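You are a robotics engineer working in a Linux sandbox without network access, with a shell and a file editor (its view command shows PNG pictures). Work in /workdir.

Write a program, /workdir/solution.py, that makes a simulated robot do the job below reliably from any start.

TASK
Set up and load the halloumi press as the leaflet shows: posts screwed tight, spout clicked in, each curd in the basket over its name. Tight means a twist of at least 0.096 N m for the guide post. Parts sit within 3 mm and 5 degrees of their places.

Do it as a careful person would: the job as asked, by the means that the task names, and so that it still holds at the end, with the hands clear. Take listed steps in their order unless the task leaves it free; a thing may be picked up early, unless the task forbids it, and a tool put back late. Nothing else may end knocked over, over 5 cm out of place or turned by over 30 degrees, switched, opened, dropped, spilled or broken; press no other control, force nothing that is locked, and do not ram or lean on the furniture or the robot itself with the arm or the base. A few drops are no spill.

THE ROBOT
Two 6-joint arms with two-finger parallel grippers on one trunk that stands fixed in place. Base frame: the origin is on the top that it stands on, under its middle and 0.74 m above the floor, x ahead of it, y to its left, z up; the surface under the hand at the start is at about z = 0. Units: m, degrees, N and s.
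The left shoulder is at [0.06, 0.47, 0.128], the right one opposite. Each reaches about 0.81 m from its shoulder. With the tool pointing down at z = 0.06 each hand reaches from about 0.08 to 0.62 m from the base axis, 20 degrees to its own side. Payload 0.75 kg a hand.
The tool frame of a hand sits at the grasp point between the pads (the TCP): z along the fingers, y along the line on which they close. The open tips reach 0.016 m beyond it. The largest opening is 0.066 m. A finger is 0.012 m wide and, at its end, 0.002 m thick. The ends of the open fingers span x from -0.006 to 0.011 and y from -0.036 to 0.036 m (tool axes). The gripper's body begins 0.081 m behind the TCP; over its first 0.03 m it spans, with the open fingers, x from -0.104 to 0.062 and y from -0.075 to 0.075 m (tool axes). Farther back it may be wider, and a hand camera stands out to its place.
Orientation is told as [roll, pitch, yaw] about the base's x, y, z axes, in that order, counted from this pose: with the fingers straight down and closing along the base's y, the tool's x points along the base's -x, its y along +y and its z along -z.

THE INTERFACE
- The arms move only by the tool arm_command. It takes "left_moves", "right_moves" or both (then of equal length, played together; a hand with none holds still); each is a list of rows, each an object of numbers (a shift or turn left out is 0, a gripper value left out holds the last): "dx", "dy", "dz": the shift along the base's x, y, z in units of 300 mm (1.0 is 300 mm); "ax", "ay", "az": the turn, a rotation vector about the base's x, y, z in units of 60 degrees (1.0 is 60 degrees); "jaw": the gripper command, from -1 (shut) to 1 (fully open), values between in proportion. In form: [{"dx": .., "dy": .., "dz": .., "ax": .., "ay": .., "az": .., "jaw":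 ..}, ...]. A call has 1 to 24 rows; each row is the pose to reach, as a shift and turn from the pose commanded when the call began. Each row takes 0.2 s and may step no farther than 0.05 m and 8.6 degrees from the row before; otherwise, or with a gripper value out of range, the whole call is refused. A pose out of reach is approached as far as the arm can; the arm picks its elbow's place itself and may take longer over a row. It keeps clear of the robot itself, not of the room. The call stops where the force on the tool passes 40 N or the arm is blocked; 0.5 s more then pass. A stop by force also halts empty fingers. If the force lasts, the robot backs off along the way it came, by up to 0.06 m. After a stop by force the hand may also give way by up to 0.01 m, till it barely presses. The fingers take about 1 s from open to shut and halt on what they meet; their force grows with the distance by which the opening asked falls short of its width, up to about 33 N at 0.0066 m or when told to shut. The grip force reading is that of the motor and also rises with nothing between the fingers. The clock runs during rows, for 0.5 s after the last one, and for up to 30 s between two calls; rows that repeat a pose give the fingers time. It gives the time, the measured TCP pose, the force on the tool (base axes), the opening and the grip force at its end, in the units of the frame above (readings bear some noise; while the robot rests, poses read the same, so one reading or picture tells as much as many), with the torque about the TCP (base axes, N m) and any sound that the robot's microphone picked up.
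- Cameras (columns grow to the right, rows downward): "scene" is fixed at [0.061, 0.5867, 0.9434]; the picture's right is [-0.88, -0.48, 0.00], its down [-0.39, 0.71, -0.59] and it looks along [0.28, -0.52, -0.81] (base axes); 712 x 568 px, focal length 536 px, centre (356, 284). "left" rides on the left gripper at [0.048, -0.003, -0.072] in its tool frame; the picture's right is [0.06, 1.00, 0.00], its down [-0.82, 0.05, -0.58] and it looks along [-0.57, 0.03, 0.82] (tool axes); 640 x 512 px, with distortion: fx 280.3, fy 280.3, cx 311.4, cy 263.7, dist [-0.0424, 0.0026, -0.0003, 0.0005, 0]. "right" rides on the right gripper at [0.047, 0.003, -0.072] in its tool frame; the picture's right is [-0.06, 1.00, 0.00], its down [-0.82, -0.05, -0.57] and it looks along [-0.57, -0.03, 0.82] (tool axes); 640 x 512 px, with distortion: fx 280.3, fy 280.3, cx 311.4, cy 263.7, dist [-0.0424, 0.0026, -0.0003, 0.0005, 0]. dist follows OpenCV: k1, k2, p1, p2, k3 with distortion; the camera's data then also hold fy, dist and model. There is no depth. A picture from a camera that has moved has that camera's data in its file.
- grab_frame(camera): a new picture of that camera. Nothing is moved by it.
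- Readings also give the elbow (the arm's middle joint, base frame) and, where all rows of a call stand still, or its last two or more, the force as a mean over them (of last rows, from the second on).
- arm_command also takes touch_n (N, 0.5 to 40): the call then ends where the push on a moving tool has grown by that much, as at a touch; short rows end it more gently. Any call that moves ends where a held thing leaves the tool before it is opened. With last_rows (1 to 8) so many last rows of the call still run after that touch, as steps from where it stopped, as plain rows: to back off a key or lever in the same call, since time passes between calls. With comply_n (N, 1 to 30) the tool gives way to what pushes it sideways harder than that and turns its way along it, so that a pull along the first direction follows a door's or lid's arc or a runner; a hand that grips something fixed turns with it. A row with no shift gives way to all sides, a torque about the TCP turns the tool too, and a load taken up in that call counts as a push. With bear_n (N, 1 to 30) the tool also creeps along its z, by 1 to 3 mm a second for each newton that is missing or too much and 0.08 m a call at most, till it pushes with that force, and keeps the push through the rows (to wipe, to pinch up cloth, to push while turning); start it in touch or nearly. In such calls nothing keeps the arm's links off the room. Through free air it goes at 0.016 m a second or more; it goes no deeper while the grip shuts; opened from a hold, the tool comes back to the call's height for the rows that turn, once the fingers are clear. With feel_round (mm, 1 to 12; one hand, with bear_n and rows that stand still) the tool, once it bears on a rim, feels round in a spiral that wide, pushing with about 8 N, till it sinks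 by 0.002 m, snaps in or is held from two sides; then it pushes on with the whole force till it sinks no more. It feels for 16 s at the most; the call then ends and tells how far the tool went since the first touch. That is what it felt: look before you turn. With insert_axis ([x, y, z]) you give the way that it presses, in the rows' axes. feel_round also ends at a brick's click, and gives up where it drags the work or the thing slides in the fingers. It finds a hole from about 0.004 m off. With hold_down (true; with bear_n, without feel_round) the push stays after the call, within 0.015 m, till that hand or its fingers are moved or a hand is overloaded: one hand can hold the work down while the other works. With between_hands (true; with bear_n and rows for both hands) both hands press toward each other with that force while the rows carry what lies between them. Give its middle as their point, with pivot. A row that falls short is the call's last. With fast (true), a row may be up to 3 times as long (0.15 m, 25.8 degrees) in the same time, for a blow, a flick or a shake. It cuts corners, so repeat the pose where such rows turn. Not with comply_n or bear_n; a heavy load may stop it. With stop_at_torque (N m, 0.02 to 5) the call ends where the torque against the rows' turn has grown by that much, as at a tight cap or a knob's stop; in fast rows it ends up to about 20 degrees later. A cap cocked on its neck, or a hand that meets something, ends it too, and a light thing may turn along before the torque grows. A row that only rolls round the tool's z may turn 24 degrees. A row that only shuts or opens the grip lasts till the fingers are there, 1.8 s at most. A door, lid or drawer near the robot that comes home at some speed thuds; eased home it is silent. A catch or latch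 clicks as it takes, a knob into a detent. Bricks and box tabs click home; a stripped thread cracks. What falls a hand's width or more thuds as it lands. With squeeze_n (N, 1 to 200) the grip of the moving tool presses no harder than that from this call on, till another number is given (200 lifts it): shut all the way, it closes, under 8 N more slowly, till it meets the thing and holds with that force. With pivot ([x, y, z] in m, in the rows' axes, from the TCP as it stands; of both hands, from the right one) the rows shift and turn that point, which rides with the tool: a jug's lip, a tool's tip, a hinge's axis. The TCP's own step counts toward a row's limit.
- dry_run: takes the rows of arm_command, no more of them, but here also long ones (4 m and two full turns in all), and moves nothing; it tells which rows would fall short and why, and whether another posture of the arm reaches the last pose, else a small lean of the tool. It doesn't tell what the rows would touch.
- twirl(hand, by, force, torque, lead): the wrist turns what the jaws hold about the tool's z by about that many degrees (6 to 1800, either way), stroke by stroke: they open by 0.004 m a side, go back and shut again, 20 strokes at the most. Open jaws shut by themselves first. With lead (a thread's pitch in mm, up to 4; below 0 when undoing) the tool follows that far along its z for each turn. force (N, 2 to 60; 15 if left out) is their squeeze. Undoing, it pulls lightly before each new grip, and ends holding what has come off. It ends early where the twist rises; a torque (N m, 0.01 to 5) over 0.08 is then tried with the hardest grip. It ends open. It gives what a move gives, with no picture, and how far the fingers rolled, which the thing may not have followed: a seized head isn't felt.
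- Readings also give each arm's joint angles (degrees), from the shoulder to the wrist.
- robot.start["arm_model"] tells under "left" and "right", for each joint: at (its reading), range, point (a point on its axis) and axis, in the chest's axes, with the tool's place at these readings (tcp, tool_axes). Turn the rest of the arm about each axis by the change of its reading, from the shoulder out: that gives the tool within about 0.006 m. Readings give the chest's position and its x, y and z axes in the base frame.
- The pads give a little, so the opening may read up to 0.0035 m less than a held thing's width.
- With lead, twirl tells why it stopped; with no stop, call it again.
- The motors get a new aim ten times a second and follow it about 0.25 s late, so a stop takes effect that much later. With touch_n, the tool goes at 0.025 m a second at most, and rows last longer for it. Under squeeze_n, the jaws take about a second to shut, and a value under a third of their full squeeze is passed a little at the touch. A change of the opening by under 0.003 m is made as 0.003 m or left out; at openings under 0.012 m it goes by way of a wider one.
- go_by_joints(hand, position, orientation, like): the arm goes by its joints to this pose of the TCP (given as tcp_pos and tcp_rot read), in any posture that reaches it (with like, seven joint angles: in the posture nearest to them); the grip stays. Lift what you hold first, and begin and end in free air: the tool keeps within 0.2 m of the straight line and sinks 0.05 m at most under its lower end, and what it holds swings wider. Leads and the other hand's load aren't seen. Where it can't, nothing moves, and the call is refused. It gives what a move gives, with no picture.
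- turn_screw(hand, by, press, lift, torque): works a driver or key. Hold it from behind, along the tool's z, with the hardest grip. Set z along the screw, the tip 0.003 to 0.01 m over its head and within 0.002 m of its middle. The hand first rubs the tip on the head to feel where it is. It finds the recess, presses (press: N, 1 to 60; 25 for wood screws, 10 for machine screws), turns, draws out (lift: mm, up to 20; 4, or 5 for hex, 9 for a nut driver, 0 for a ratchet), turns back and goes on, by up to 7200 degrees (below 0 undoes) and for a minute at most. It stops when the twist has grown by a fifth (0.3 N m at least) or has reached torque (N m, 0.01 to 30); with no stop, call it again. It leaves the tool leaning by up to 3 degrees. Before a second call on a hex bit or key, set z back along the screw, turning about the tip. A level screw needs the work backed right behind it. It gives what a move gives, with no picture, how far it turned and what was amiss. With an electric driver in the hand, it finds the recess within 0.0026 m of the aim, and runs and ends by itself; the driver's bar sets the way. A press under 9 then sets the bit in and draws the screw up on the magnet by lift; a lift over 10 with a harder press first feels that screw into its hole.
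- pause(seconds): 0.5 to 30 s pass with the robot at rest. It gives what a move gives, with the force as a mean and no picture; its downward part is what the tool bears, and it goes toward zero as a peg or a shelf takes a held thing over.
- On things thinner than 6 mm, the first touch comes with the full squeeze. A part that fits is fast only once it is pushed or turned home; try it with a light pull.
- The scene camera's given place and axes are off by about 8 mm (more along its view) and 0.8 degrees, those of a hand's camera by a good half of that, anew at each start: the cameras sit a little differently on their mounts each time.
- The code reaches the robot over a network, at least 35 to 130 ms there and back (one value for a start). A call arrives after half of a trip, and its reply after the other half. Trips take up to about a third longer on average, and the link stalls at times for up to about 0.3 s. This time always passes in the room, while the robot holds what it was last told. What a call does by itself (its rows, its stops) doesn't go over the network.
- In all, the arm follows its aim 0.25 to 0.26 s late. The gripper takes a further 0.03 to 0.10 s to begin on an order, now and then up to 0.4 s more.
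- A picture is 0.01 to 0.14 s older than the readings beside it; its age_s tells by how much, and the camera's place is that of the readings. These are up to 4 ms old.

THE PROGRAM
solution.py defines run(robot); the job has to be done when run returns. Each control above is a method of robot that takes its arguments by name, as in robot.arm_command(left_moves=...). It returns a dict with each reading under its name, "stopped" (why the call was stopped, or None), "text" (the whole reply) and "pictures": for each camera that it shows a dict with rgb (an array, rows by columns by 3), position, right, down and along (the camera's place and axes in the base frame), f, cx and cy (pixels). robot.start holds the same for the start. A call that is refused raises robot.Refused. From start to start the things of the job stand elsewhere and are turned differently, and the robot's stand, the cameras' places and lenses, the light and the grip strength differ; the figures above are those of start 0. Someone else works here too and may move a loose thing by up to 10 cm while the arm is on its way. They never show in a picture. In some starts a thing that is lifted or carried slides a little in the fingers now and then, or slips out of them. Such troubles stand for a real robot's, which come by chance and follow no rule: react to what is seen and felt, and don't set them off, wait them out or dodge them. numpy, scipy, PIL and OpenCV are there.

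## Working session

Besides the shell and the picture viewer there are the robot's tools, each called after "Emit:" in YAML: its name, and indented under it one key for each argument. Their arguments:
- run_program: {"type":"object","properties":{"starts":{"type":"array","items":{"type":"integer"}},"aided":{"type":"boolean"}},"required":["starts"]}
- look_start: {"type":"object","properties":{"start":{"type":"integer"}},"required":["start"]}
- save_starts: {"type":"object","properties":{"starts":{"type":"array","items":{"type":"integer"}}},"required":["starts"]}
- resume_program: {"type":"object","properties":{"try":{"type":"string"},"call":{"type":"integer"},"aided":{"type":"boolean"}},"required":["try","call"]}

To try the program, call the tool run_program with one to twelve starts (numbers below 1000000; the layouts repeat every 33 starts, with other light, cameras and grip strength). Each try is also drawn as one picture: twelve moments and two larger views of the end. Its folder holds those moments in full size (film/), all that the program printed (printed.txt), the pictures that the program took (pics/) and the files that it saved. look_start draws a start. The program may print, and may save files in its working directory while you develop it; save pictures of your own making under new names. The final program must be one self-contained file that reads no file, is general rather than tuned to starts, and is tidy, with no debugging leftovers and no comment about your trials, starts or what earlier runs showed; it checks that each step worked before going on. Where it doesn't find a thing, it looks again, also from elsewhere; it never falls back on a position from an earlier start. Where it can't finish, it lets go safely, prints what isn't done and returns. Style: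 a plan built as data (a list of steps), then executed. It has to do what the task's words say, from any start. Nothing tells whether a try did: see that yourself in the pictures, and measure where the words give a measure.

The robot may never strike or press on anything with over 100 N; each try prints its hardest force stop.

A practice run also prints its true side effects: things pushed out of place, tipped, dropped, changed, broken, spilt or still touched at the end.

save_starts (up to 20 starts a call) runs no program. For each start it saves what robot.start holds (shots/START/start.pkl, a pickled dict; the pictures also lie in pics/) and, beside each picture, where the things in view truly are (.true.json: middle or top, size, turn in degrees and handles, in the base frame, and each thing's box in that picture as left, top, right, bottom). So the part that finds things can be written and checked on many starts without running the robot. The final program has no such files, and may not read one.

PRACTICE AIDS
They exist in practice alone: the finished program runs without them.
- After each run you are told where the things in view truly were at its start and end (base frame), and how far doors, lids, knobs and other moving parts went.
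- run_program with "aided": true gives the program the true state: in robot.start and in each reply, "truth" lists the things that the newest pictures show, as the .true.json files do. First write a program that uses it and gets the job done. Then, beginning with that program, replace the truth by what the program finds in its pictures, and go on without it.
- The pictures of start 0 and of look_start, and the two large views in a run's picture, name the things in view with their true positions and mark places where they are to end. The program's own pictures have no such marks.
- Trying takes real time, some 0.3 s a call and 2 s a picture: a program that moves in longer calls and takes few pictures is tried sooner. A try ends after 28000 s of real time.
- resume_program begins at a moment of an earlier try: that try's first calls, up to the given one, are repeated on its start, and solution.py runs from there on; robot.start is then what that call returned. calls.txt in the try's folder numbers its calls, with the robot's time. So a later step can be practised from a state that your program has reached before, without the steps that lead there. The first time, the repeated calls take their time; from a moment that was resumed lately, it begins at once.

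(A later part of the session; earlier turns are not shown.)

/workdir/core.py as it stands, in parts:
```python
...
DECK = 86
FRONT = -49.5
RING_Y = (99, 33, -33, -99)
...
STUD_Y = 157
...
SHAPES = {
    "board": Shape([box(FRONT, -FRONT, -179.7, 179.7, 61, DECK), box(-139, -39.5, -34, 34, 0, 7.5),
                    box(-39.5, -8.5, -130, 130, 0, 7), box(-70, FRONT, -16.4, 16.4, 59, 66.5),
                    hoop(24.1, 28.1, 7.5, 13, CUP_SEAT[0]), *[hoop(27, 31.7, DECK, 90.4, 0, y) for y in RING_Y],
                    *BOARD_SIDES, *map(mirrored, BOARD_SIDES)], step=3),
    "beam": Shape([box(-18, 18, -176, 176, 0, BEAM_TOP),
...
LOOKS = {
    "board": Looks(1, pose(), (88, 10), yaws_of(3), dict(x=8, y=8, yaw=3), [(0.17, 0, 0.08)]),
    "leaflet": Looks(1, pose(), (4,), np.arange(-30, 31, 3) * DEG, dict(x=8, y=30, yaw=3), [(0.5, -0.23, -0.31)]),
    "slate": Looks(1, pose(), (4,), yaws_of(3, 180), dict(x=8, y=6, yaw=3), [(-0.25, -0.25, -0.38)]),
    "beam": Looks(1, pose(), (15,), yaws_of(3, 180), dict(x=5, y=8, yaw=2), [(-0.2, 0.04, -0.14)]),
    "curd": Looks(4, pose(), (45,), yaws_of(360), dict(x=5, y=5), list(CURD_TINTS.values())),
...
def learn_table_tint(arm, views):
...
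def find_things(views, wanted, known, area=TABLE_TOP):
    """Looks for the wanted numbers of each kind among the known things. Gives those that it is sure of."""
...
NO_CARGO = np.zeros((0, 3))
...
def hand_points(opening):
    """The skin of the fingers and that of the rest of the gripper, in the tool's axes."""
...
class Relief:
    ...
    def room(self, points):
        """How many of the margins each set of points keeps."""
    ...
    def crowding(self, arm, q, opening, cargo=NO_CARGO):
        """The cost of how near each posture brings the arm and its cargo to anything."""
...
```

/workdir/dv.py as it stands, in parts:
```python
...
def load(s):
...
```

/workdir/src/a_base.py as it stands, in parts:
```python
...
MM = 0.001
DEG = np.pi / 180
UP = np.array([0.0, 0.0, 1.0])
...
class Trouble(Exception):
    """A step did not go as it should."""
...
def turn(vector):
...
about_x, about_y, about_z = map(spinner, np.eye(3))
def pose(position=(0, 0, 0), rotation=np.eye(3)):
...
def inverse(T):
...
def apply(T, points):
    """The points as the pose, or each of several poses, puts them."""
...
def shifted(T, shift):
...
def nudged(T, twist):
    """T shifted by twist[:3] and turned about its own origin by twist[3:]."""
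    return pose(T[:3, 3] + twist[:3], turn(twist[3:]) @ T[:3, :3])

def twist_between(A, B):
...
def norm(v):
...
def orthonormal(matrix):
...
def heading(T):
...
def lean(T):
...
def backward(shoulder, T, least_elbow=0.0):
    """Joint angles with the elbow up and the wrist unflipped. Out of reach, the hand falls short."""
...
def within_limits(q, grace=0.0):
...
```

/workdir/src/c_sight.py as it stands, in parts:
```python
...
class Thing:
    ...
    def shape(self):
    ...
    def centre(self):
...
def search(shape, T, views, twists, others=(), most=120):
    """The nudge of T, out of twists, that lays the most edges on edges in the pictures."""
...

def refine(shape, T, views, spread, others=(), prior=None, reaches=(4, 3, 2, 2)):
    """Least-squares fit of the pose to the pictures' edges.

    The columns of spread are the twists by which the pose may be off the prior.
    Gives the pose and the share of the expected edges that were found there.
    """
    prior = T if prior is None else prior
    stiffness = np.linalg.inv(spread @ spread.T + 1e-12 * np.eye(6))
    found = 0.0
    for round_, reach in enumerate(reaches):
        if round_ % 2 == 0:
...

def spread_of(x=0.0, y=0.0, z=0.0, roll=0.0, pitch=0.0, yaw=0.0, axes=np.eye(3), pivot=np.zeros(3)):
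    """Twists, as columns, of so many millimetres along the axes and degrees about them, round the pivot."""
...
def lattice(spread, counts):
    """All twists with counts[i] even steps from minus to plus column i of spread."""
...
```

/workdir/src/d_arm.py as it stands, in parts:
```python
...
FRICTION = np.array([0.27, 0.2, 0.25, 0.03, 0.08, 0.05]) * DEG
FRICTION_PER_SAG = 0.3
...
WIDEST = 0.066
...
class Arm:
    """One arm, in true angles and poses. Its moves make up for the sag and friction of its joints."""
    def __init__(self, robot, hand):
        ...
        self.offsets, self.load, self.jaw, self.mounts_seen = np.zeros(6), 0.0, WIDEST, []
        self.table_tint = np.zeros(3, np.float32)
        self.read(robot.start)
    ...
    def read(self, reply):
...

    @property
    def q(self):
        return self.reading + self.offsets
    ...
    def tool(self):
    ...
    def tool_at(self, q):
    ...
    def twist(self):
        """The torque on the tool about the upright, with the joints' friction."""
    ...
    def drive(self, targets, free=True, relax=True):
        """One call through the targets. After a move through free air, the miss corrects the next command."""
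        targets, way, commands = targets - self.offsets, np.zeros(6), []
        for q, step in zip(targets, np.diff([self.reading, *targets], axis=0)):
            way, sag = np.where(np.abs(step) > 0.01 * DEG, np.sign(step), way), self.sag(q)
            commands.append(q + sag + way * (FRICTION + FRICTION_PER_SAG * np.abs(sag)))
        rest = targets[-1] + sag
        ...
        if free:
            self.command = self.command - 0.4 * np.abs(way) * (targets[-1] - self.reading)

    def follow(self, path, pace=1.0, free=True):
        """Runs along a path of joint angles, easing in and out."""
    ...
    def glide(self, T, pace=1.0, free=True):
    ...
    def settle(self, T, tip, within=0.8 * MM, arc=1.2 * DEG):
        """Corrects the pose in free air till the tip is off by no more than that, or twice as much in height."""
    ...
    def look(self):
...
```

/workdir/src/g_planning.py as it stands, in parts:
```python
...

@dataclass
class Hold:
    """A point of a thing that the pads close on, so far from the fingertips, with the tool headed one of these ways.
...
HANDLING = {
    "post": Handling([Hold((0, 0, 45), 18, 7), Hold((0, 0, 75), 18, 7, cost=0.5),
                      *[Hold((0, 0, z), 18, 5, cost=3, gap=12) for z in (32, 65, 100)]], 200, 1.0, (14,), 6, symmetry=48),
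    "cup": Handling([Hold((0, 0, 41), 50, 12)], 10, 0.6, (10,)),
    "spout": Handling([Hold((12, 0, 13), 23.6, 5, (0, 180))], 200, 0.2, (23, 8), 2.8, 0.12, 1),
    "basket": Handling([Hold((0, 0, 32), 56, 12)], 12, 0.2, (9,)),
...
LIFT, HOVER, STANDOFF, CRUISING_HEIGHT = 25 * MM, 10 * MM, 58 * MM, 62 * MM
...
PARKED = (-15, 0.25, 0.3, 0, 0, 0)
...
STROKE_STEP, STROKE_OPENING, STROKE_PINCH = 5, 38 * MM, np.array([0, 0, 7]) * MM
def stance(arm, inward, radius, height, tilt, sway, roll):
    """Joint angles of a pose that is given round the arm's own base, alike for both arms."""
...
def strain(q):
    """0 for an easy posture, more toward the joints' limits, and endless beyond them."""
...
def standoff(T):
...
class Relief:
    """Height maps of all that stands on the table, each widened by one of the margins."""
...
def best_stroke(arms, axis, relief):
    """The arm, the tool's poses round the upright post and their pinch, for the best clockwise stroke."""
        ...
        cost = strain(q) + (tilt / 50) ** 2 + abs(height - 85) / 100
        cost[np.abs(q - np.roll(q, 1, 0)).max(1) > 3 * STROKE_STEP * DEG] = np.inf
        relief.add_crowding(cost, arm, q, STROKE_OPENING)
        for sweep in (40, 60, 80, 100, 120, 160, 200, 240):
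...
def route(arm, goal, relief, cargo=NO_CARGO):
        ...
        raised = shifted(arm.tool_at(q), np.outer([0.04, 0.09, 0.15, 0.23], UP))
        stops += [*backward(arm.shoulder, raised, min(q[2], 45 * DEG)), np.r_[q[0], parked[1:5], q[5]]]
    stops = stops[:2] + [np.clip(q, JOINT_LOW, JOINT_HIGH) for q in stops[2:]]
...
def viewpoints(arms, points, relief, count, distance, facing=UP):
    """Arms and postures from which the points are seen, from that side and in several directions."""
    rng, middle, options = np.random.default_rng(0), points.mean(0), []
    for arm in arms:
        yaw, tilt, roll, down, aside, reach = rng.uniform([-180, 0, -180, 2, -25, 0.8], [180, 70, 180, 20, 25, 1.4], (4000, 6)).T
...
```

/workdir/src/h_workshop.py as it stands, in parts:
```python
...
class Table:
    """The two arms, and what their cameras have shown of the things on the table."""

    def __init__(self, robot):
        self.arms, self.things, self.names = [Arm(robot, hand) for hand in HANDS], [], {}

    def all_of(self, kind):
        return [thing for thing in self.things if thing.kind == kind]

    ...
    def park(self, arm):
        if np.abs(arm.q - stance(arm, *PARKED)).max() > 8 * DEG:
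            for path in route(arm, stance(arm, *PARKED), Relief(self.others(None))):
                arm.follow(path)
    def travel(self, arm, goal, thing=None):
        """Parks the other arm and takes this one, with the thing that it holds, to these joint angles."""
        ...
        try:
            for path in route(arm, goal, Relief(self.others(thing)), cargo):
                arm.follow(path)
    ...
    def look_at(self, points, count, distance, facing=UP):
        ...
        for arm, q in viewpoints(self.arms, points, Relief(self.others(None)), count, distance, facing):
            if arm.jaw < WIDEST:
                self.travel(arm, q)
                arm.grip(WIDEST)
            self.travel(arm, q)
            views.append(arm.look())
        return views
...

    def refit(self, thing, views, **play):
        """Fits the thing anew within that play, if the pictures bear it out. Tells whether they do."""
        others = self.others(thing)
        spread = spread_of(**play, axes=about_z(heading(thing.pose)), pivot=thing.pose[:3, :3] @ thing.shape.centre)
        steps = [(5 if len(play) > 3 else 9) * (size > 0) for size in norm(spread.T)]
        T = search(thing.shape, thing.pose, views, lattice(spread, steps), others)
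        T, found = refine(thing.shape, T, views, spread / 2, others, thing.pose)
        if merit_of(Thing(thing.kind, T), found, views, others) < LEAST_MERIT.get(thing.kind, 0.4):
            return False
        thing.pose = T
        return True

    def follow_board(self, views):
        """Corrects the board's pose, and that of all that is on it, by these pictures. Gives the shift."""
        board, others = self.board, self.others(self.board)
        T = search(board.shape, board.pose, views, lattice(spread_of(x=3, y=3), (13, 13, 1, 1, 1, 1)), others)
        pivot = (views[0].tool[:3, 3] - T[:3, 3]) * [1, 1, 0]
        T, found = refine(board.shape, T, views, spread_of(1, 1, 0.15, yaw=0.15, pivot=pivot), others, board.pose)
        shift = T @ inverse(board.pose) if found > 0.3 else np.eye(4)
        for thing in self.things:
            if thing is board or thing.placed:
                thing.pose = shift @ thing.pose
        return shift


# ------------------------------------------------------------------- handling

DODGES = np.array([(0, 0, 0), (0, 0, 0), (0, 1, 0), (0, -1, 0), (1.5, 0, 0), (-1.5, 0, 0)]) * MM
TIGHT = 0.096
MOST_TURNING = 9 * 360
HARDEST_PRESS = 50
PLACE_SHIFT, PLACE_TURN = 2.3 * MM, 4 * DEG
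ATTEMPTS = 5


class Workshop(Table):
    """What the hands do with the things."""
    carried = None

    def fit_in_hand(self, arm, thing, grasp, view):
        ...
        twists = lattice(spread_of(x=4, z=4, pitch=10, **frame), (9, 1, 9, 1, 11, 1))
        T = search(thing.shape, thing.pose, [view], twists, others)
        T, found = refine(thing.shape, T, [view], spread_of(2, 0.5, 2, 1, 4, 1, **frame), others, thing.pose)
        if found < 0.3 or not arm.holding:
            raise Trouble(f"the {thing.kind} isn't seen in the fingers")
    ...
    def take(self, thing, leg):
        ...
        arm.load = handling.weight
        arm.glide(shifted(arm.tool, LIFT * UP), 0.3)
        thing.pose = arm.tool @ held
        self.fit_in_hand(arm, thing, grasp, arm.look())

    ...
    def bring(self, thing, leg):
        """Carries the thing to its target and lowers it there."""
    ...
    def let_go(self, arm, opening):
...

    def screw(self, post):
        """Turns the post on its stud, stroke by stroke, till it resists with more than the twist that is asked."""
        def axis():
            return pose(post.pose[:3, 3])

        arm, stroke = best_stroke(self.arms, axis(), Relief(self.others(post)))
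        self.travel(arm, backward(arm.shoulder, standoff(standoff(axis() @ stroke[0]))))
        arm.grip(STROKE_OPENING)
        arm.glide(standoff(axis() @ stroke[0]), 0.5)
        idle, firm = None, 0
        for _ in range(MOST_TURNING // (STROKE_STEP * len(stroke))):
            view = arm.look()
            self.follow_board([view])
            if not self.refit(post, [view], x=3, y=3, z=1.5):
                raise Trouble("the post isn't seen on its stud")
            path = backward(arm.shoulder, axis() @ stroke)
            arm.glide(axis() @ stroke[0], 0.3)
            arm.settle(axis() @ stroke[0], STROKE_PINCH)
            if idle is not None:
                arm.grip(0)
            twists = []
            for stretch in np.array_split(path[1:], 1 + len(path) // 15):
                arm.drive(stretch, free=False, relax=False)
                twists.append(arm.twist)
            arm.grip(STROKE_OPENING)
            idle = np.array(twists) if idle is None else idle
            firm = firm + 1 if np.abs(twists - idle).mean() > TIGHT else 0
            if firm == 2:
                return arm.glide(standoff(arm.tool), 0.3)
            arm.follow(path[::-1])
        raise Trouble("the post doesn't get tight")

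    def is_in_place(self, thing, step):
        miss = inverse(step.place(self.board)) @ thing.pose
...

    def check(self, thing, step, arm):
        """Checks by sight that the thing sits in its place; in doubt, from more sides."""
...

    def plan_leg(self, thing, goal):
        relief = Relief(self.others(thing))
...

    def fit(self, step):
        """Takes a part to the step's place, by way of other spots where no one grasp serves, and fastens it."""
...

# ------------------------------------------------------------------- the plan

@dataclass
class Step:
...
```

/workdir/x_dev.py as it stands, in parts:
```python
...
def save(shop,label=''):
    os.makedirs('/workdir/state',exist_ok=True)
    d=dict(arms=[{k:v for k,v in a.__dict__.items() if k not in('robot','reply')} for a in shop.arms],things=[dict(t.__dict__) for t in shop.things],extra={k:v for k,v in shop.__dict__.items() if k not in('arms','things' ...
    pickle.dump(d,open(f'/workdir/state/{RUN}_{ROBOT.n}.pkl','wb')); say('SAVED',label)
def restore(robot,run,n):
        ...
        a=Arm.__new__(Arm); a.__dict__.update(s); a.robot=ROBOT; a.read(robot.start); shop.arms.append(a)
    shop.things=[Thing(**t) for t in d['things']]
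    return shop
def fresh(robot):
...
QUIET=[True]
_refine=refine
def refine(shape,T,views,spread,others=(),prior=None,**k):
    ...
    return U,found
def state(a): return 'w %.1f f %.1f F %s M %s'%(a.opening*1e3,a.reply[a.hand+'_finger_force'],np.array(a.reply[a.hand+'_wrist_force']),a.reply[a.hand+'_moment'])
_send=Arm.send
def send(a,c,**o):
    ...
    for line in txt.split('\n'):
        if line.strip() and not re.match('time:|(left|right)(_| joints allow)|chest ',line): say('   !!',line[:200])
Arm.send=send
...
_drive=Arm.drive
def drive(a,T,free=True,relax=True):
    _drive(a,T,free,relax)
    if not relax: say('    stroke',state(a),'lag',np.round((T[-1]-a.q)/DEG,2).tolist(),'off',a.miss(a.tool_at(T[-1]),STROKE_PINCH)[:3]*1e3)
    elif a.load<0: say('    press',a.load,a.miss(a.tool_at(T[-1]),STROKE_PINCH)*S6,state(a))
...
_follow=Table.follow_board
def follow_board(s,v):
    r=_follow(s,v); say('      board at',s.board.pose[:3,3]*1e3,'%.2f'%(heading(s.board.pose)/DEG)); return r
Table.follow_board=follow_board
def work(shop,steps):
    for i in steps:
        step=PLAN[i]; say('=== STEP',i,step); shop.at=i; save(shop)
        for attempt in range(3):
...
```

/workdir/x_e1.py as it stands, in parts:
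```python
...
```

View /workdir/v/m.png

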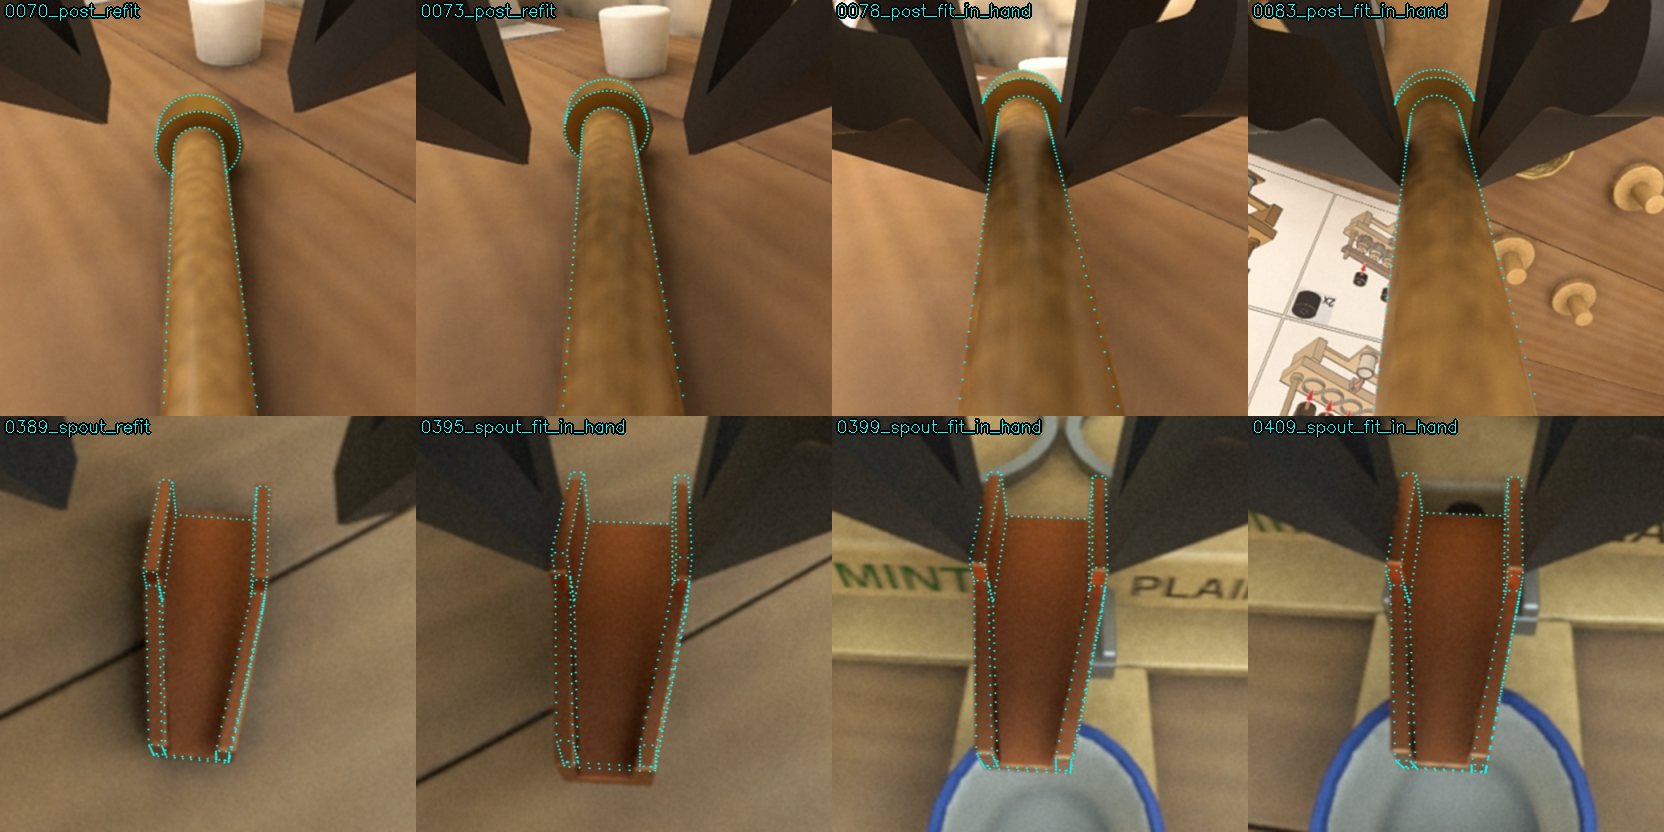

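```bash
cd /workdir && python3 - <<'E'
def sub(f,pairs):
    s=open(f).read()
    for a,b in pairs:
        assert s.count(a)==1,(f,s.count(a),a)
        s=s.replace(a,b)
    open(f,'w').write(s)
sub('src/a_base.py',[('''    return pose(T[:3, 3] + twist[:3], turn(twist[3:]) @ T[:3, :3])''','''    return pose(T[:3, 3] + twist[:3], turn(twist[3:]) @ orthonormal(T[:3, :3]))''')])
sub('src/c_sight.py',[('''def spread_of(x=0.0''','''def best_fit(shape, T, views, twists, spread, others):
    """The fit that starts from T, or from the best of its nudges where that comes out clearly better."""
    near, far = [refine(shape, start, views, spread, others) for start in (T, search(shape, T, views, twists, others))]
    return far if far[1] > near[1] + 0.03 else near


def spread_of(x=0.0'''),
('''def refine(shape, T, views, spread, others=(), prior=None, reaches=(4, 3, 2, 2)):''','''def refine(shape, T, views, spread, others):'''),
('''    The columns of spread are the twists by which the pose may be off the prior.''','''    The columns of spread are the twists by which the pose may be off.'''),
('''    prior = T if prior is None else prior
    stiffness = np.linalg.inv(spread @ spread.T + 1e-12 * np.eye(6))
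    found = 0.0
    for round_, reach in enumerate(reaches):''','''    prior, stiffness = T, np.linalg.inv(spread @ spread.T + 1e-12 * np.eye(6))
    for round_, reach in enumerate((4, 3, 2, 2)):''')])
sub('src/d_arm.py',[('''        self.table_tint = np''','''        self.friction, self.table_tint = FRICTION, np'''),
('''way * (FRICTION + FRICTION_PER_SAG''','''way * (self.friction + FRICTION_PER_SAG'''),
('''            self.command = self.command - 0.4 * np.abs(way) * (targets[-1] - self.reading)
''','''            miss, slid = targets[-1] - self.reading, np.abs(targets[-1] - start) > DEG
            self.command = self.command - 0.4 * np.abs(way) * miss
            self.friction = np.clip(self.friction + 0.1 * slid * way * miss, 0, 3 * FRICTION)
'''),
('''        targets, way, commands = targets - self.offsets, np.zeros(6), []
        for q, step in zip(targets, np.diff([self.reading, *targets], axis=0)):''','''        start, targets, way, commands = self.reading, targets - self.offsets, np.zeros(6), []
        for q, step in zip(targets, np.diff([start, *targets], axis=0)):'''),
('''the miss corrects the next command."""''','''the miss corrects the next commands."""''')])
sub('src/g_planning.py',[('''        cost[np.abs(q - np.roll(q, 1, 0)).max(1) > 3 * STROKE_STEP * DEG] = np.inf
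''','''        cost += 0.2 * strain(backward(arm.shoulder, standoff(axis @ stroke)))
        cost[np.abs(q - np.roll(q, 1, 0)).max(1) > 3 * STROKE_STEP * DEG] = np.inf
'''),
('''        stops += [*backward(arm.shoulder, raised, min(q[2], 45 * DEG)), np.r_''','''        raised = np.r_[raised, [standoff(arm.tool_at(q))]]
        stops += [*backward(arm.shoulder, raised, min(q[2], 45 * DEG)), np.r_'''),
("200, 1.0, (14,), 6, symmetry=48)","200, 1.0, (14,), 6.5, symmetry=48)")])

s=open('src/h_workshop.py').read()
def cut(s,a,b,new):
    i=s.index(a); j=s.index(b,i); return s[:i]+new+s[j:]
s=s.replace("Relief(self.others(None))","self.relief()").replace("Relief(self.others(thing))","self.relief(thing)").replace("Relief(self.others(post))","self.relief(post)")
s=s.replace('''    @property
    def board(self):''','''    def relief(self, without=None):
        return Relief([thing for thing in self.things if thing is not without])

    @property
    def board(self):''')
s=cut(s,'    def refit(self','\n\n# ------------------------------------------------------------------- handling','''    def refit(self, thing, views, **play):
        """Fits the thing anew within that play, if the pictures bear it out. Tells whether they do."""
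        others = self.others(thing)
        spread = spread_of(**play, axes=about_z(heading(thing.pose)), pivot=thing.pose[:3, :3] @ thing.shape.centre)
        steps = [(5 if len(play) > 3 else 9) * (size > 0) for size in norm(spread.T)]
        T, found = best_fit(thing.shape, thing.pose, views, lattice(spread, steps), spread / 3, others)
        if merit_of(Thing(thing.kind, T), found, views, others) < 0.4:
            return False
        thing.pose = T
        return True

    def shift_board(self, shift):
        for thing in self.things:
            if thing is self.board or thing.placed:
                thing.pose = shift @ thing.pose

    def follow_board(self, views, play=3, yaw=0):
        """Corrects the board's pose, and that of all that is on it, by these pictures. Gives the shift."""
        board = self.board
        pivot = (np.mean([view.tool[:3, 3] for view in views], 0) - board.pose[:3, 3]) * [1, 1, 0]
        twists = lattice(spread_of(play, play, yaw=yaw), (8 + play, 8 + play, 1, 1, 1, 1 + 6 * yaw))
        spread = spread_of(1, 1, 0.15, yaw=0.15 * len(views), pivot=pivot)
        T, found = best_fit(board.shape, board.pose, views, twists, spread, self.others(board))
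        shift = T @ inverse(board.pose) if found > 0.3 else np.eye(4)
        self.shift_board(shift)
        return shift

    def locate_board(self):
        """Looks at the board from end to end, for it may have been pushed. Gives the pictures."""
        views = []
        for y in (STUD_Y, -STUD_Y):
            points = np.array([(x, y * share, DECK + 5) for x in (FRONT, -FRONT) for share in (0, 0.5, 1.1)]) * MM
            views += self.look_at(apply(self.board.pose, points), 1, 0.2)
        self.follow_board(views, 19, 5)
        self.follow_board(views, 3, 1)
        return views
''')
s=cut(s,'        T = search(thing.shape, thing.pose, [view], twists, others)','        if found < 0.3 or','''        T, found = best_fit(thing.shape, thing.pose, [view], twists, spread_of(1, 0.4, 1, 0.6, 1.5, 0.6, **frame), others)
''')
s=s.replace('''        arm.glide(shifted(arm.tool, LIFT * UP), 0.3)
        thing.pose = arm.tool @ held
''','''        on_board = thing.pose[2, 3] > 50 * MM or norm((thing.centre - leg.target[:3, 3])[:2]) < 10 * MM
        arm.glide(shifted(arm.tool, max(LIFT, on_board * (handling.gates[0] * MM + HOVER)) * UP), 0.3)
        thing.pose = arm.tool @ held
''')
s=cut(s,'    def screw(self','    def is_in_place','''    def screw(self, post):
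        """Turns the post on its stud, stroke by stroke, till it keeps resisting with more than the twist that is asked.
        The first stroke is made with open fingers, to learn how much of the reading is the joints' friction."""
        arm, stroke = best_stroke(self.arms, pose(post.pose[:3, 3]), self.relief(post))
        self.travel(arm, backward(arm.shoulder, standoff(shifted(stroke[0], post.pose[:3, 3]))))
        arm.grip(STROKE_OPENING)
        twists = []
        while np.sum(np.subtract(twists[1:][-2:], twists[:1]) > TIGHT) < 5 if twists[1:] else True:
            if len(twists) * len(stroke) * STROKE_STEP > MOST_TURNING:
                raise Trouble("the post doesn't get tight")
            before = post.pose
            if not self.refit(post, [arm.look()], x=6, y=6, z=1.5):
                raise Trouble("the post isn't seen on its stud")
            moved, post.pose = post.pose, before
            self.shift_board(pose((moved - before)[:3, 3] * [1, 1, 0]))
            post.pose = moved
            tools = shifted(stroke, post.pose[:3, 3])
            path = backward(arm.shoulder, tools)
            arm.settle(tools[0], STROKE_PINCH)
            if twists:
                arm.grip(0)
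            twists.append([])
            for stretch in np.array_split(path[1:], 4):
                arm.drive(stretch, relax=False)
                twists[-1].append(arm.twist)
            arm.grip(STROKE_OPENING)
            arm.follow(path[::-1])
        arm.glide(standoff(arm.tool), 0.3)

''')
s=cut(s,'    def check(self','    def plan_leg','''    def check(self, thing, step, views):
        """Checks by sight that the thing sits in its place; in doubt, from more sides."""
        for more in (0, 2):
            views = views + self.look_at(apply(step.place(self.board), thing.shape.skin[::40]), more, 0.15)
            self.follow_board(views)
            thing.pose = step.place(self.board)
            seen = self.refit(thing, views, x=3, y=3, z=3, roll=4, pitch=4)
            if seen and self.is_in_place(thing, step):
                return
        if not step.fastening:
            thing.placed, thing.lost = False, not seen
        raise Trouble(f"the {thing.kind} doesn't sit in its place")

''')
s=cut(s,'    def fit(self','\n\n# ------------------------------------------------------------------- the plan','''    def place(self, step):
        """Takes a part to the step's place, by way of other spots where no one grasp serves. Gives it and the arm."""
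        thing = self.choose(step)
        for _ in range(4):
            leg = self.plan_leg(thing, step.place(self.board))
            if leg.arm is None:
                break
            self.carried = thing, replace(leg, target=thing.pose, final=False)
            self.take(thing, leg)
            self.bring(thing, leg)
            if leg.final and step.fastening == "click":
                self.click(leg.arm)
            self.carried, thing.placed = None, leg.final
            self.let_go(leg.arm, leg.grasp.opening)
            if leg.final:
                return thing, leg.arm
        raise Trouble(f"no hand can bring the {thing.kind} to its place")

    def fit(self, step):
        """Places the step's part unless it is there already, fastens it and checks it."""
        views = []
        if step not in self.parts or not self.parts[step].placed:
            self.parts[step], arm = self.place(step)
            views = [arm.look()]
        if step.fastening == "screw":
            self.screw(self.parts[step])
            views = []
        self.check(self.parts[step], step, views or self.locate_board())

    def recover(self):
        """After trouble: sets down what is held where it was taken, and draws the hand back."""
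        if self.carried:
            (thing, leg), self.carried = self.carried, None
            if leg.arm.holding:
                self.bring(thing, leg)
            elif leg.arm.jaw == 0:
                thing.pose, thing.lost = pose(leg.arm.tool[:3, 3] * [1, 1, 0]), True
            self.let_go(leg.arm, leg.grasp.opening)
''')
s=s.replace('''    carried = None
''','''
    def __init__(self, robot):
        super().__init__(robot)
        self.parts, self.carried = {}, None
''')
s=s.replace("@dataclass\nclass Step","@dataclass(frozen=True)\nclass Step")
s=s.replace('''            if arm.jaw < WIDEST:
                self.travel(arm, q)
                arm.grip(WIDEST)
            self.travel(arm, q)
''','''            self.travel(arm, q)
            if arm.jaw < WIDEST:
                arm.grip(WIDEST)
''')
open('src/h_workshop.py','w').write(s)
sub('src/g_planning.py',[('''    rng, middle, options = np.random.default_rng(0), points.mean(0), []
    for arm in arms:''','''    rng, middle, options = np.random.default_rng(0), points.mean(0), []
    for arm in arms if count else ():''')])

s=open('x_dev.py').read()
s=cut(s,'_refine=refine','def state(a)','''_best=best_fit
def best_fit(shape,T,views,twists,spread,others):
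    U,found=_best(shape,T,views,twists,spread,others)
    kind=[k for k,s in SHAPES.items() if s is shape][0]; caller=traceback.extract_stack()[-2].name
    d=twist_between(T,U); A=views[0].tool[:3,:3] if caller=='fit_in_hand' else np.eye(3)
    say('   ',caller,kind,'found %.2f'%found,'moved',np.r_[(apply(U,shape.centre)-apply(T,shape.centre))@A,d[3:]@A]*S6)
    overlay(views[-1],[(shape,U)],'%04d_%s_%s'%(ROBOT.n,kind,caller),others)
    return U,found
''')
s=s.replace("def follow_board(s,v):\n    r=_follow(s,v)","def follow_board(s,*v):\n    r=_follow(s,*v)")
s=s.replace("joints allow)|chest '","joints allow)|chest |stops so far'")
s=s.replace("say('=== STEP',i,step);","say('=== STEP',i,step,'friction',*[np.round(a.friction/DEG,2).tolist() for a in shop.arms]);")
s=s.replace("extra={k:v for k,v in shop.__dict__.items() if k not in('arms','things')})","extra=dict(names=shop.names,carried=None),parts={PLAN.index(k):shop.things.index(v) for k,v in shop.parts.items()})")
s=s.replace("    shop.things=[Thing(**t) for t in d['things']]\n","    shop.things=[Thing(**t) for t in d['things']]; shop.parts={PLAN[k]:shop.things[v] for k,v in d['parts'].items()}\n")
s=s.replace("def drive(a,T,free=True,relax=True):","def drive(a,T,free=True,relax=True):")
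s=s.replace("""say('    stroke',state(a),'lag',np.round((T[-1]-a.q)/DEG,2).tolist(),'off',""","""say('    stroke Mz %.2f'%a.twist,'w %.1f'%(a.opening*1e3),'off',""")
open('x_dev.py','w').write(s)
E
cat > t_kin.py <<'E'
# offline kinematic dry run of the whole plan: perfect moves, perfect sight
from dv import *
import sys, traceback
class R: pass
def send(a,c,**o):
    c=np.array(c); a.calls[0]+=1
    assert len(c)<=23,len(c)
    a.command=c[-1]; a.reply={'stopped':None,'text':'snap',a.hand+'_moment':[0,0,0.3*(a.jaw==0)]}
def drive(a,t,free=True,relax=True):
    send(a,list(t)+[t[-1]]*4*relax); a.reading=t[-1]-a.offsets
    if not within_limits(t,5.5*DEG): LOG.append('LIMIT %s'%np.round(t[np.argmax(strain(t))]/DEG))
def grip(a,o,s=200): a.jaw=min(o,WIDEST); a.opening=a.jaw if o>0 else (SHOP.carried[1].grasp.width if SHOP.carried else .017)
Arm.send,Arm.drive,Arm.grip,Arm.look=send,drive,grip,lambda a:None
Table.refit=lambda s,t,v,**k:True
Table.follow_board=lambda s,*a:np.eye(4)
Workshop.fit_in_hand=lambda *a:None
_take=Workshop.take
def take(s,t,leg):
    LOG.append('%s%d/%d(%.0f)'%(leg.arm.hand[0].upper(),lean(-t.pose@leg.grasp.tool)/DEG+.5,lean(-leg.target@leg.grasp.tool)/DEG+.5,leg.cost)+('' if leg.final else '>[%.2f %.2f]>'%tuple(leg.target[:2,3]))); _take(s,t,leg)
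Workshop.take=take
_bs=best_stroke
def bs(*a):
    arm,S=_bs(*a); LOG.append('screw%s%d/%d'%(arm.hand[0].upper(),lean(-S[0])/DEG+.5,5*len(S)-5)); return arm,S
core.best_stroke=bs
K={'plain curd':'plain','mint curd':'mint','chilli curd':'chilli'}
def setup(st):
    A,V=load(st); del V
    s=Workshop.__new__(Workshop); s.arms=list(A.values()); s.parts={}; s.carried=None
    s.names=dict(zip(RING_Y,('plain','mint','plain','chilli'))); calls=[0]
    for a in s.arms: a.calls=calls; a.friction=FRICTION; a.load=0; a.jaw=a.opening=WIDEST; a.reading=stance(a,*PARKED)-a.offsets
    s.things=[Thing(k,T) for k,T in pickle.load(open(f'v/things{st}.pkl','rb'))]
    TR=[t for t in truth(st) if t['name'] in K]; left=['plain','plain','mint','chilli']
    for t in s.all_of('curd'):
        for x in TR:
            if norm(np.array(x['centre'])[:2]-t.centre[:2])<.02 and not t.flavour: t.flavour=K[x['name']]; left.remove(t.flavour)
    for t in s.all_of('curd'):
        if not t.flavour: t.flavour=left.pop()
    return s
if __name__=='__main__':
  for st in map(int,sys.argv[1:]):
    SHOP=s=setup(st); t0=time.time(); out=[]; LOG=[]
    for step in PLAN:
        LOG.clear()
        try: s.fit(step)
        except Trouble as e:
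            LOG.append('FAIL<%s @%s>'%(e,'/'.join(f.name for f in traceback.extract_tb(e.__traceback__)[2:5])))
            t=s.carried[0] if s.carried else s.parts.get(step) or s.choose(step)
            t.pose=step.place(s.board); t.placed=True; s.carried=None
            for a in s.arms: a.reading=stance(a,*PARKED)-a.offsets; a.jaw=a.opening=WIDEST
        txt=step.kind[:4]+':'+''.join(LOG)
        if 'FAIL' in txt or 'LIMIT' in txt or step.kind in('post','beam','spout') or any('(%d)'%c in txt for c in range(13,99)): out.append(txt)
    print(st,'%.0fs'%(time.time()-t0),s.arms[0].calls,*out,flush=True)
E
python3 build.py x_dev.py x_e1.py; python3 - <<'E'
from dv import *
for st in (21,):
    A,V=load(st)
    for a in A.values(): a.table_tint=np.zeros(3,np.float32); learn_table_tint(a,[v for v in V if v.arm is a])
    known=find_things(V,dict(board=1,leaflet=1,slate=1),[])
    known+=find_things(V,{k:LOOKS[k].count for k in HANDLING},known)
    pickle.dump([(t.kind,t.pose) for t in known],open(f'v/things{st}.pkl','wb'))
E
export OMP_NUM_THREADS=1; (python3 t_kin.py 7 11 17 0 1 2 3 5 9 14 20 24 21 > v/p1.txt 2>&1 &  python3 t_kin.py 28 32 4 6 8 10 12 13 15 16 18 19 > v/p2.txt 2>&1; wait); cat v/p1.txt v/p2.txt
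```

```text
7 41s [418] post:R14/14(12)>[0.21 -0.20]>L40/54(7)screwL0/240 post:R21/72(8)screwR30/120 spou:FAIL<no hand can bring the spout to its place @place> beam:L16/16(7)
11 43s [401] post:FAIL<no hand can bring the post to its place @place> post:R46/48(7)screwR40/100 spou:L0/0(5) beam:L16/16(5)
17 48s [466] post:R36/60(18)>[0.27 -0.03]>L12/12(4)screwL30/160 post:R27/66(8)screwR30/120 spou:L16/16(6) beam:L32/32(8)
0 19s [439] post:R34/60(7)screwL0/240 post:R39/54(8)screwR0/240 spou:R16/16(8) beam:R16/16(8)
1 50s [466] post:R29/66(12)>[0.27 0.06]>L0/0(4)screwL0/240 post:R34/60(7)screwR40/120 spou:L8/8(6) beam:L24/24(8)
2 18s [438] post:R27/66(9)screwL0/240 post:R27/66(8)screwR0/240 spou:L16/16(6) beam:L24/24(8)
3 41s [416] post:R34/60(7)screwL40/120 post:R15/14(13)>[0.20 0.04]>FAIL<the right arm has no clear way @place/bring/travel> spou:R16/16(5) bask:L48/48(13)>[0.28 0.06]>R24/24(5) beam:R16/16(7)
5 20s [462] post:R23/72(9)screwL0/240 post:R16/78(9)screwR0/240 spou:R8/8(14)>[0.22 -0.00]>L16/16(6) beam:L32/32(8)
9 19s [452] post:R22/72(9)screwL40/120 post:R17/78(10)screwR0/240 spou:R16/16(6) beam:R32/32(8)
14 20s [462] post:R34/60(8)screwL30/120 post:R10/84(10)screwR0/240 spou:L40/40(9) beam:R24/24(8)
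20 20s [473] post:R21/72(9)screwL30/120 post:R10/84(9)screwR0/240 spou:L32/32(12) beam:R24/24(8)
24 16s [435] post:R21/72(10)screwL0/240 post:R3/90(11)screwR30/120 spou:R24/24(8) beam:L32/32(8)
Traceback (most recent call last):
  File "/workdir/t_kin.py", line 44, in <module>
    try: s.fit(step)
         ~~~~~^^^^^^
  File "/workdir/core.py", line 1604, in fit
    self.parts[step], arm = self.place(step)
                            ~~~~~~~~~~^^^^^^
  File "/workdir/core.py", line 1584, in place
    thing = self.choose(step)
  File "/workdir/core.py", line 1577, in choose
    raise Trouble(f"no {flavour} {step.kind} is left")
core.Trouble: no plain curd is left

During handling of the above exception, another exception occurred:

Traceback (most recent call last):
  File "/workdir/t_kin.py", line 47, in <module>
    t=s.carried[0] if s.carried else s.parts.get(step) or s.choose(step)
                                                          ~~~~~~~~^^^^^^
  File "/workdir/core.py", line 1577, in choose
    raise Trouble(f"no {flavour} {step.kind} is left")
core.Trouble: no plain curd is left
28 43s [475] post:R43/48(11)>[0.15 -0.06]>L6/6(4)screwL0/240 post:R3/96(11)screwR40/120 spou:L0/0(6) beam:L24/24(8)
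32 21s [461] post:R15/78(9)screwR0/240 post:R17/78(10)screwL0/240 spou:L0/0(10)>[0.15 0.04]>R8/8(6) beam:R8/8(7)
4 45s [483] post:R9/10(13)>[0.15 -0.26]>L41/54(8)screwL0/240 post:R17/78(9)screwR30/120 spou:L8/8(5) beam:L24/24(8)
6 47s [466] post:R29/66(12)>[0.20 -0.09]>L12/12(4)screwL0/240 post:R15/78(9)screwR30/120 spou:L8/8(5) beam:L32/32(9)
8 42s [441] post:R23/72(9)screwL0/240 post:R15/96(15)screwR30/120 spou:L24/24(7) beam:L32/32(9)
10 21s [465] post:R16/78(9)screwL30/160 post:R16/78(9)screwR0/240 spou:R16/16(5) beam:R24/24(8)
12 19s [446] post:R33/60(9)screwL0/240 post:R3/96(11)screwR0/240 spou:L24/24(6) beam:R32/32(9)
13 44s [467] post:R4/4(12)>[0.03 -0.21]>L46/48(7)screwL0/240 post:R10/84(9)screwR40/120 spou:L16/16(5) curd:R0/0(13)>[0.06 -0.17]>L40/40(9) beam:L32/32(9)
15 20s [470] post:R29/66(8)screwL30/120 post:R53/42(10)screwR0/240 spou:L32/32(9) beam:R24/24(8)
16 20s [454] post:R22/72(8)screwL0/240 post:R16/78(9)screwR0/240 spou:R8/8(5) beam:R24/24(8)
18 62s [446] post:R41/54(11)>[0.22 0.09]>L0/0(4)screwL0/240 post:R27/14(20)>[0.17 -0.14]>R34/60(7)screwR30/120 spou:L0/0(8) beam:L24/24(8)
19 18s [439] post:R21/72(12)screwL0/240 post:R22/72(8)screwR30/120 spou:L8/8(5) beam:L16/16(7)
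```

```bash
cd /workdir && head -3 runs/026_start21/log.txt | cut -c1-200 && cat > t_dbg.py <<'E'
import t_kin
from t_kin import *
s=t_kin.SHOP=setup(3); t_kin.LOG=[]
_route=core.route
def route(arm,goal,relief,cargo=NO_CARGO):
    try: return _route(arm,goal,relief,cargo)
    except Trouble:
        for q in (arm.q,goal):
            T=arm.tool_at(q); f,b=hand_points(arm.opening)
            print(np.degrees(q),T[:3,3],relief.room(apply(T,f)[None]),relief.room(apply(T,b)[None]),relief.room(apply(T,cargo)[None]),relief.crowding(arm,q[None],arm.opening,cargo))
        raise
core.route=route
s.fit(PLAN[0]); s.fit(PLAN[1])
E
python3 t_dbg.py 2>&1 | grep -v "^ *[~^]"| tail -14; python3 -c "
import pickle,numpy as np
print([(k,np.round(T[:2,3],2).tolist()) for k,T in pickle.load(open('v/things21.pkl','rb')) if k in('curd','leaflet')])"
```

```text
[57] calibrated 0.17
[63] {99: 'plain', 33: 'mint', -33: 'plain', -99: 'chilli'} [('mint', False), ('chilli', False), ('plain', False), ('', True)]
[63] === STEP 0 Step(kind='post', seat=(0, 157, 86), yaw=0.0, fastening='screw')
    s.fit(PLAN[0]); s.fit(PLAN[1])
  File "/workdir/core.py", line 1604, in fit
    self.parts[step], arm = self.place(step)
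  File "/workdir/core.py", line 1591, in place
    self.bring(thing, leg)
  File "/workdir/core.py", line 1491, in bring
    self.travel(arm, backward(arm.shoulder, hover), thing)
  File "/workdir/core.py", line 1305, in travel
    for path in route(arm, goal, self.relief(thing), cargo):
  File "/workdir/t_dbg.py", line 6, in route
    try: return _route(arm,goal,relief,cargo)
  File "/workdir/core.py", line 1224, in route
    raise Trouble(f"the {arm.hand} arm has no clear way")
core.Trouble: the right arm has no clear way
[('leaflet', [0.61, -0.04]), ('curd', [0.29, -0.51]), ('curd', [0.11, -0.03]), ('curd', [0.47, -0.41])]
```

```bash
cd /workdir && wc -l src/*.py && cat build.py
```

```text
  143 src/a_base.py
  127 src/b_shapes.py
  210 src/c_sight.py
  167 src/d_arm.py
  114 src/e_calibration.py
  217 src/f_finding.py
  283 src/g_planning.py
  387 src/h_workshop.py
 1648 total
import glob,sys
src=''.join(open(f).read() for f in sorted(glob.glob('/workdir/src/*.py'))).rstrip()+'\n'
open('/workdir/core.py','w').write(src)
if len(sys.argv)>1:
    extra=''.join('\n\n'+open(f).read() for f in sys.argv[1:] if f!='final')
    open('/workdir/solution.py','w').write(src+extra)
```

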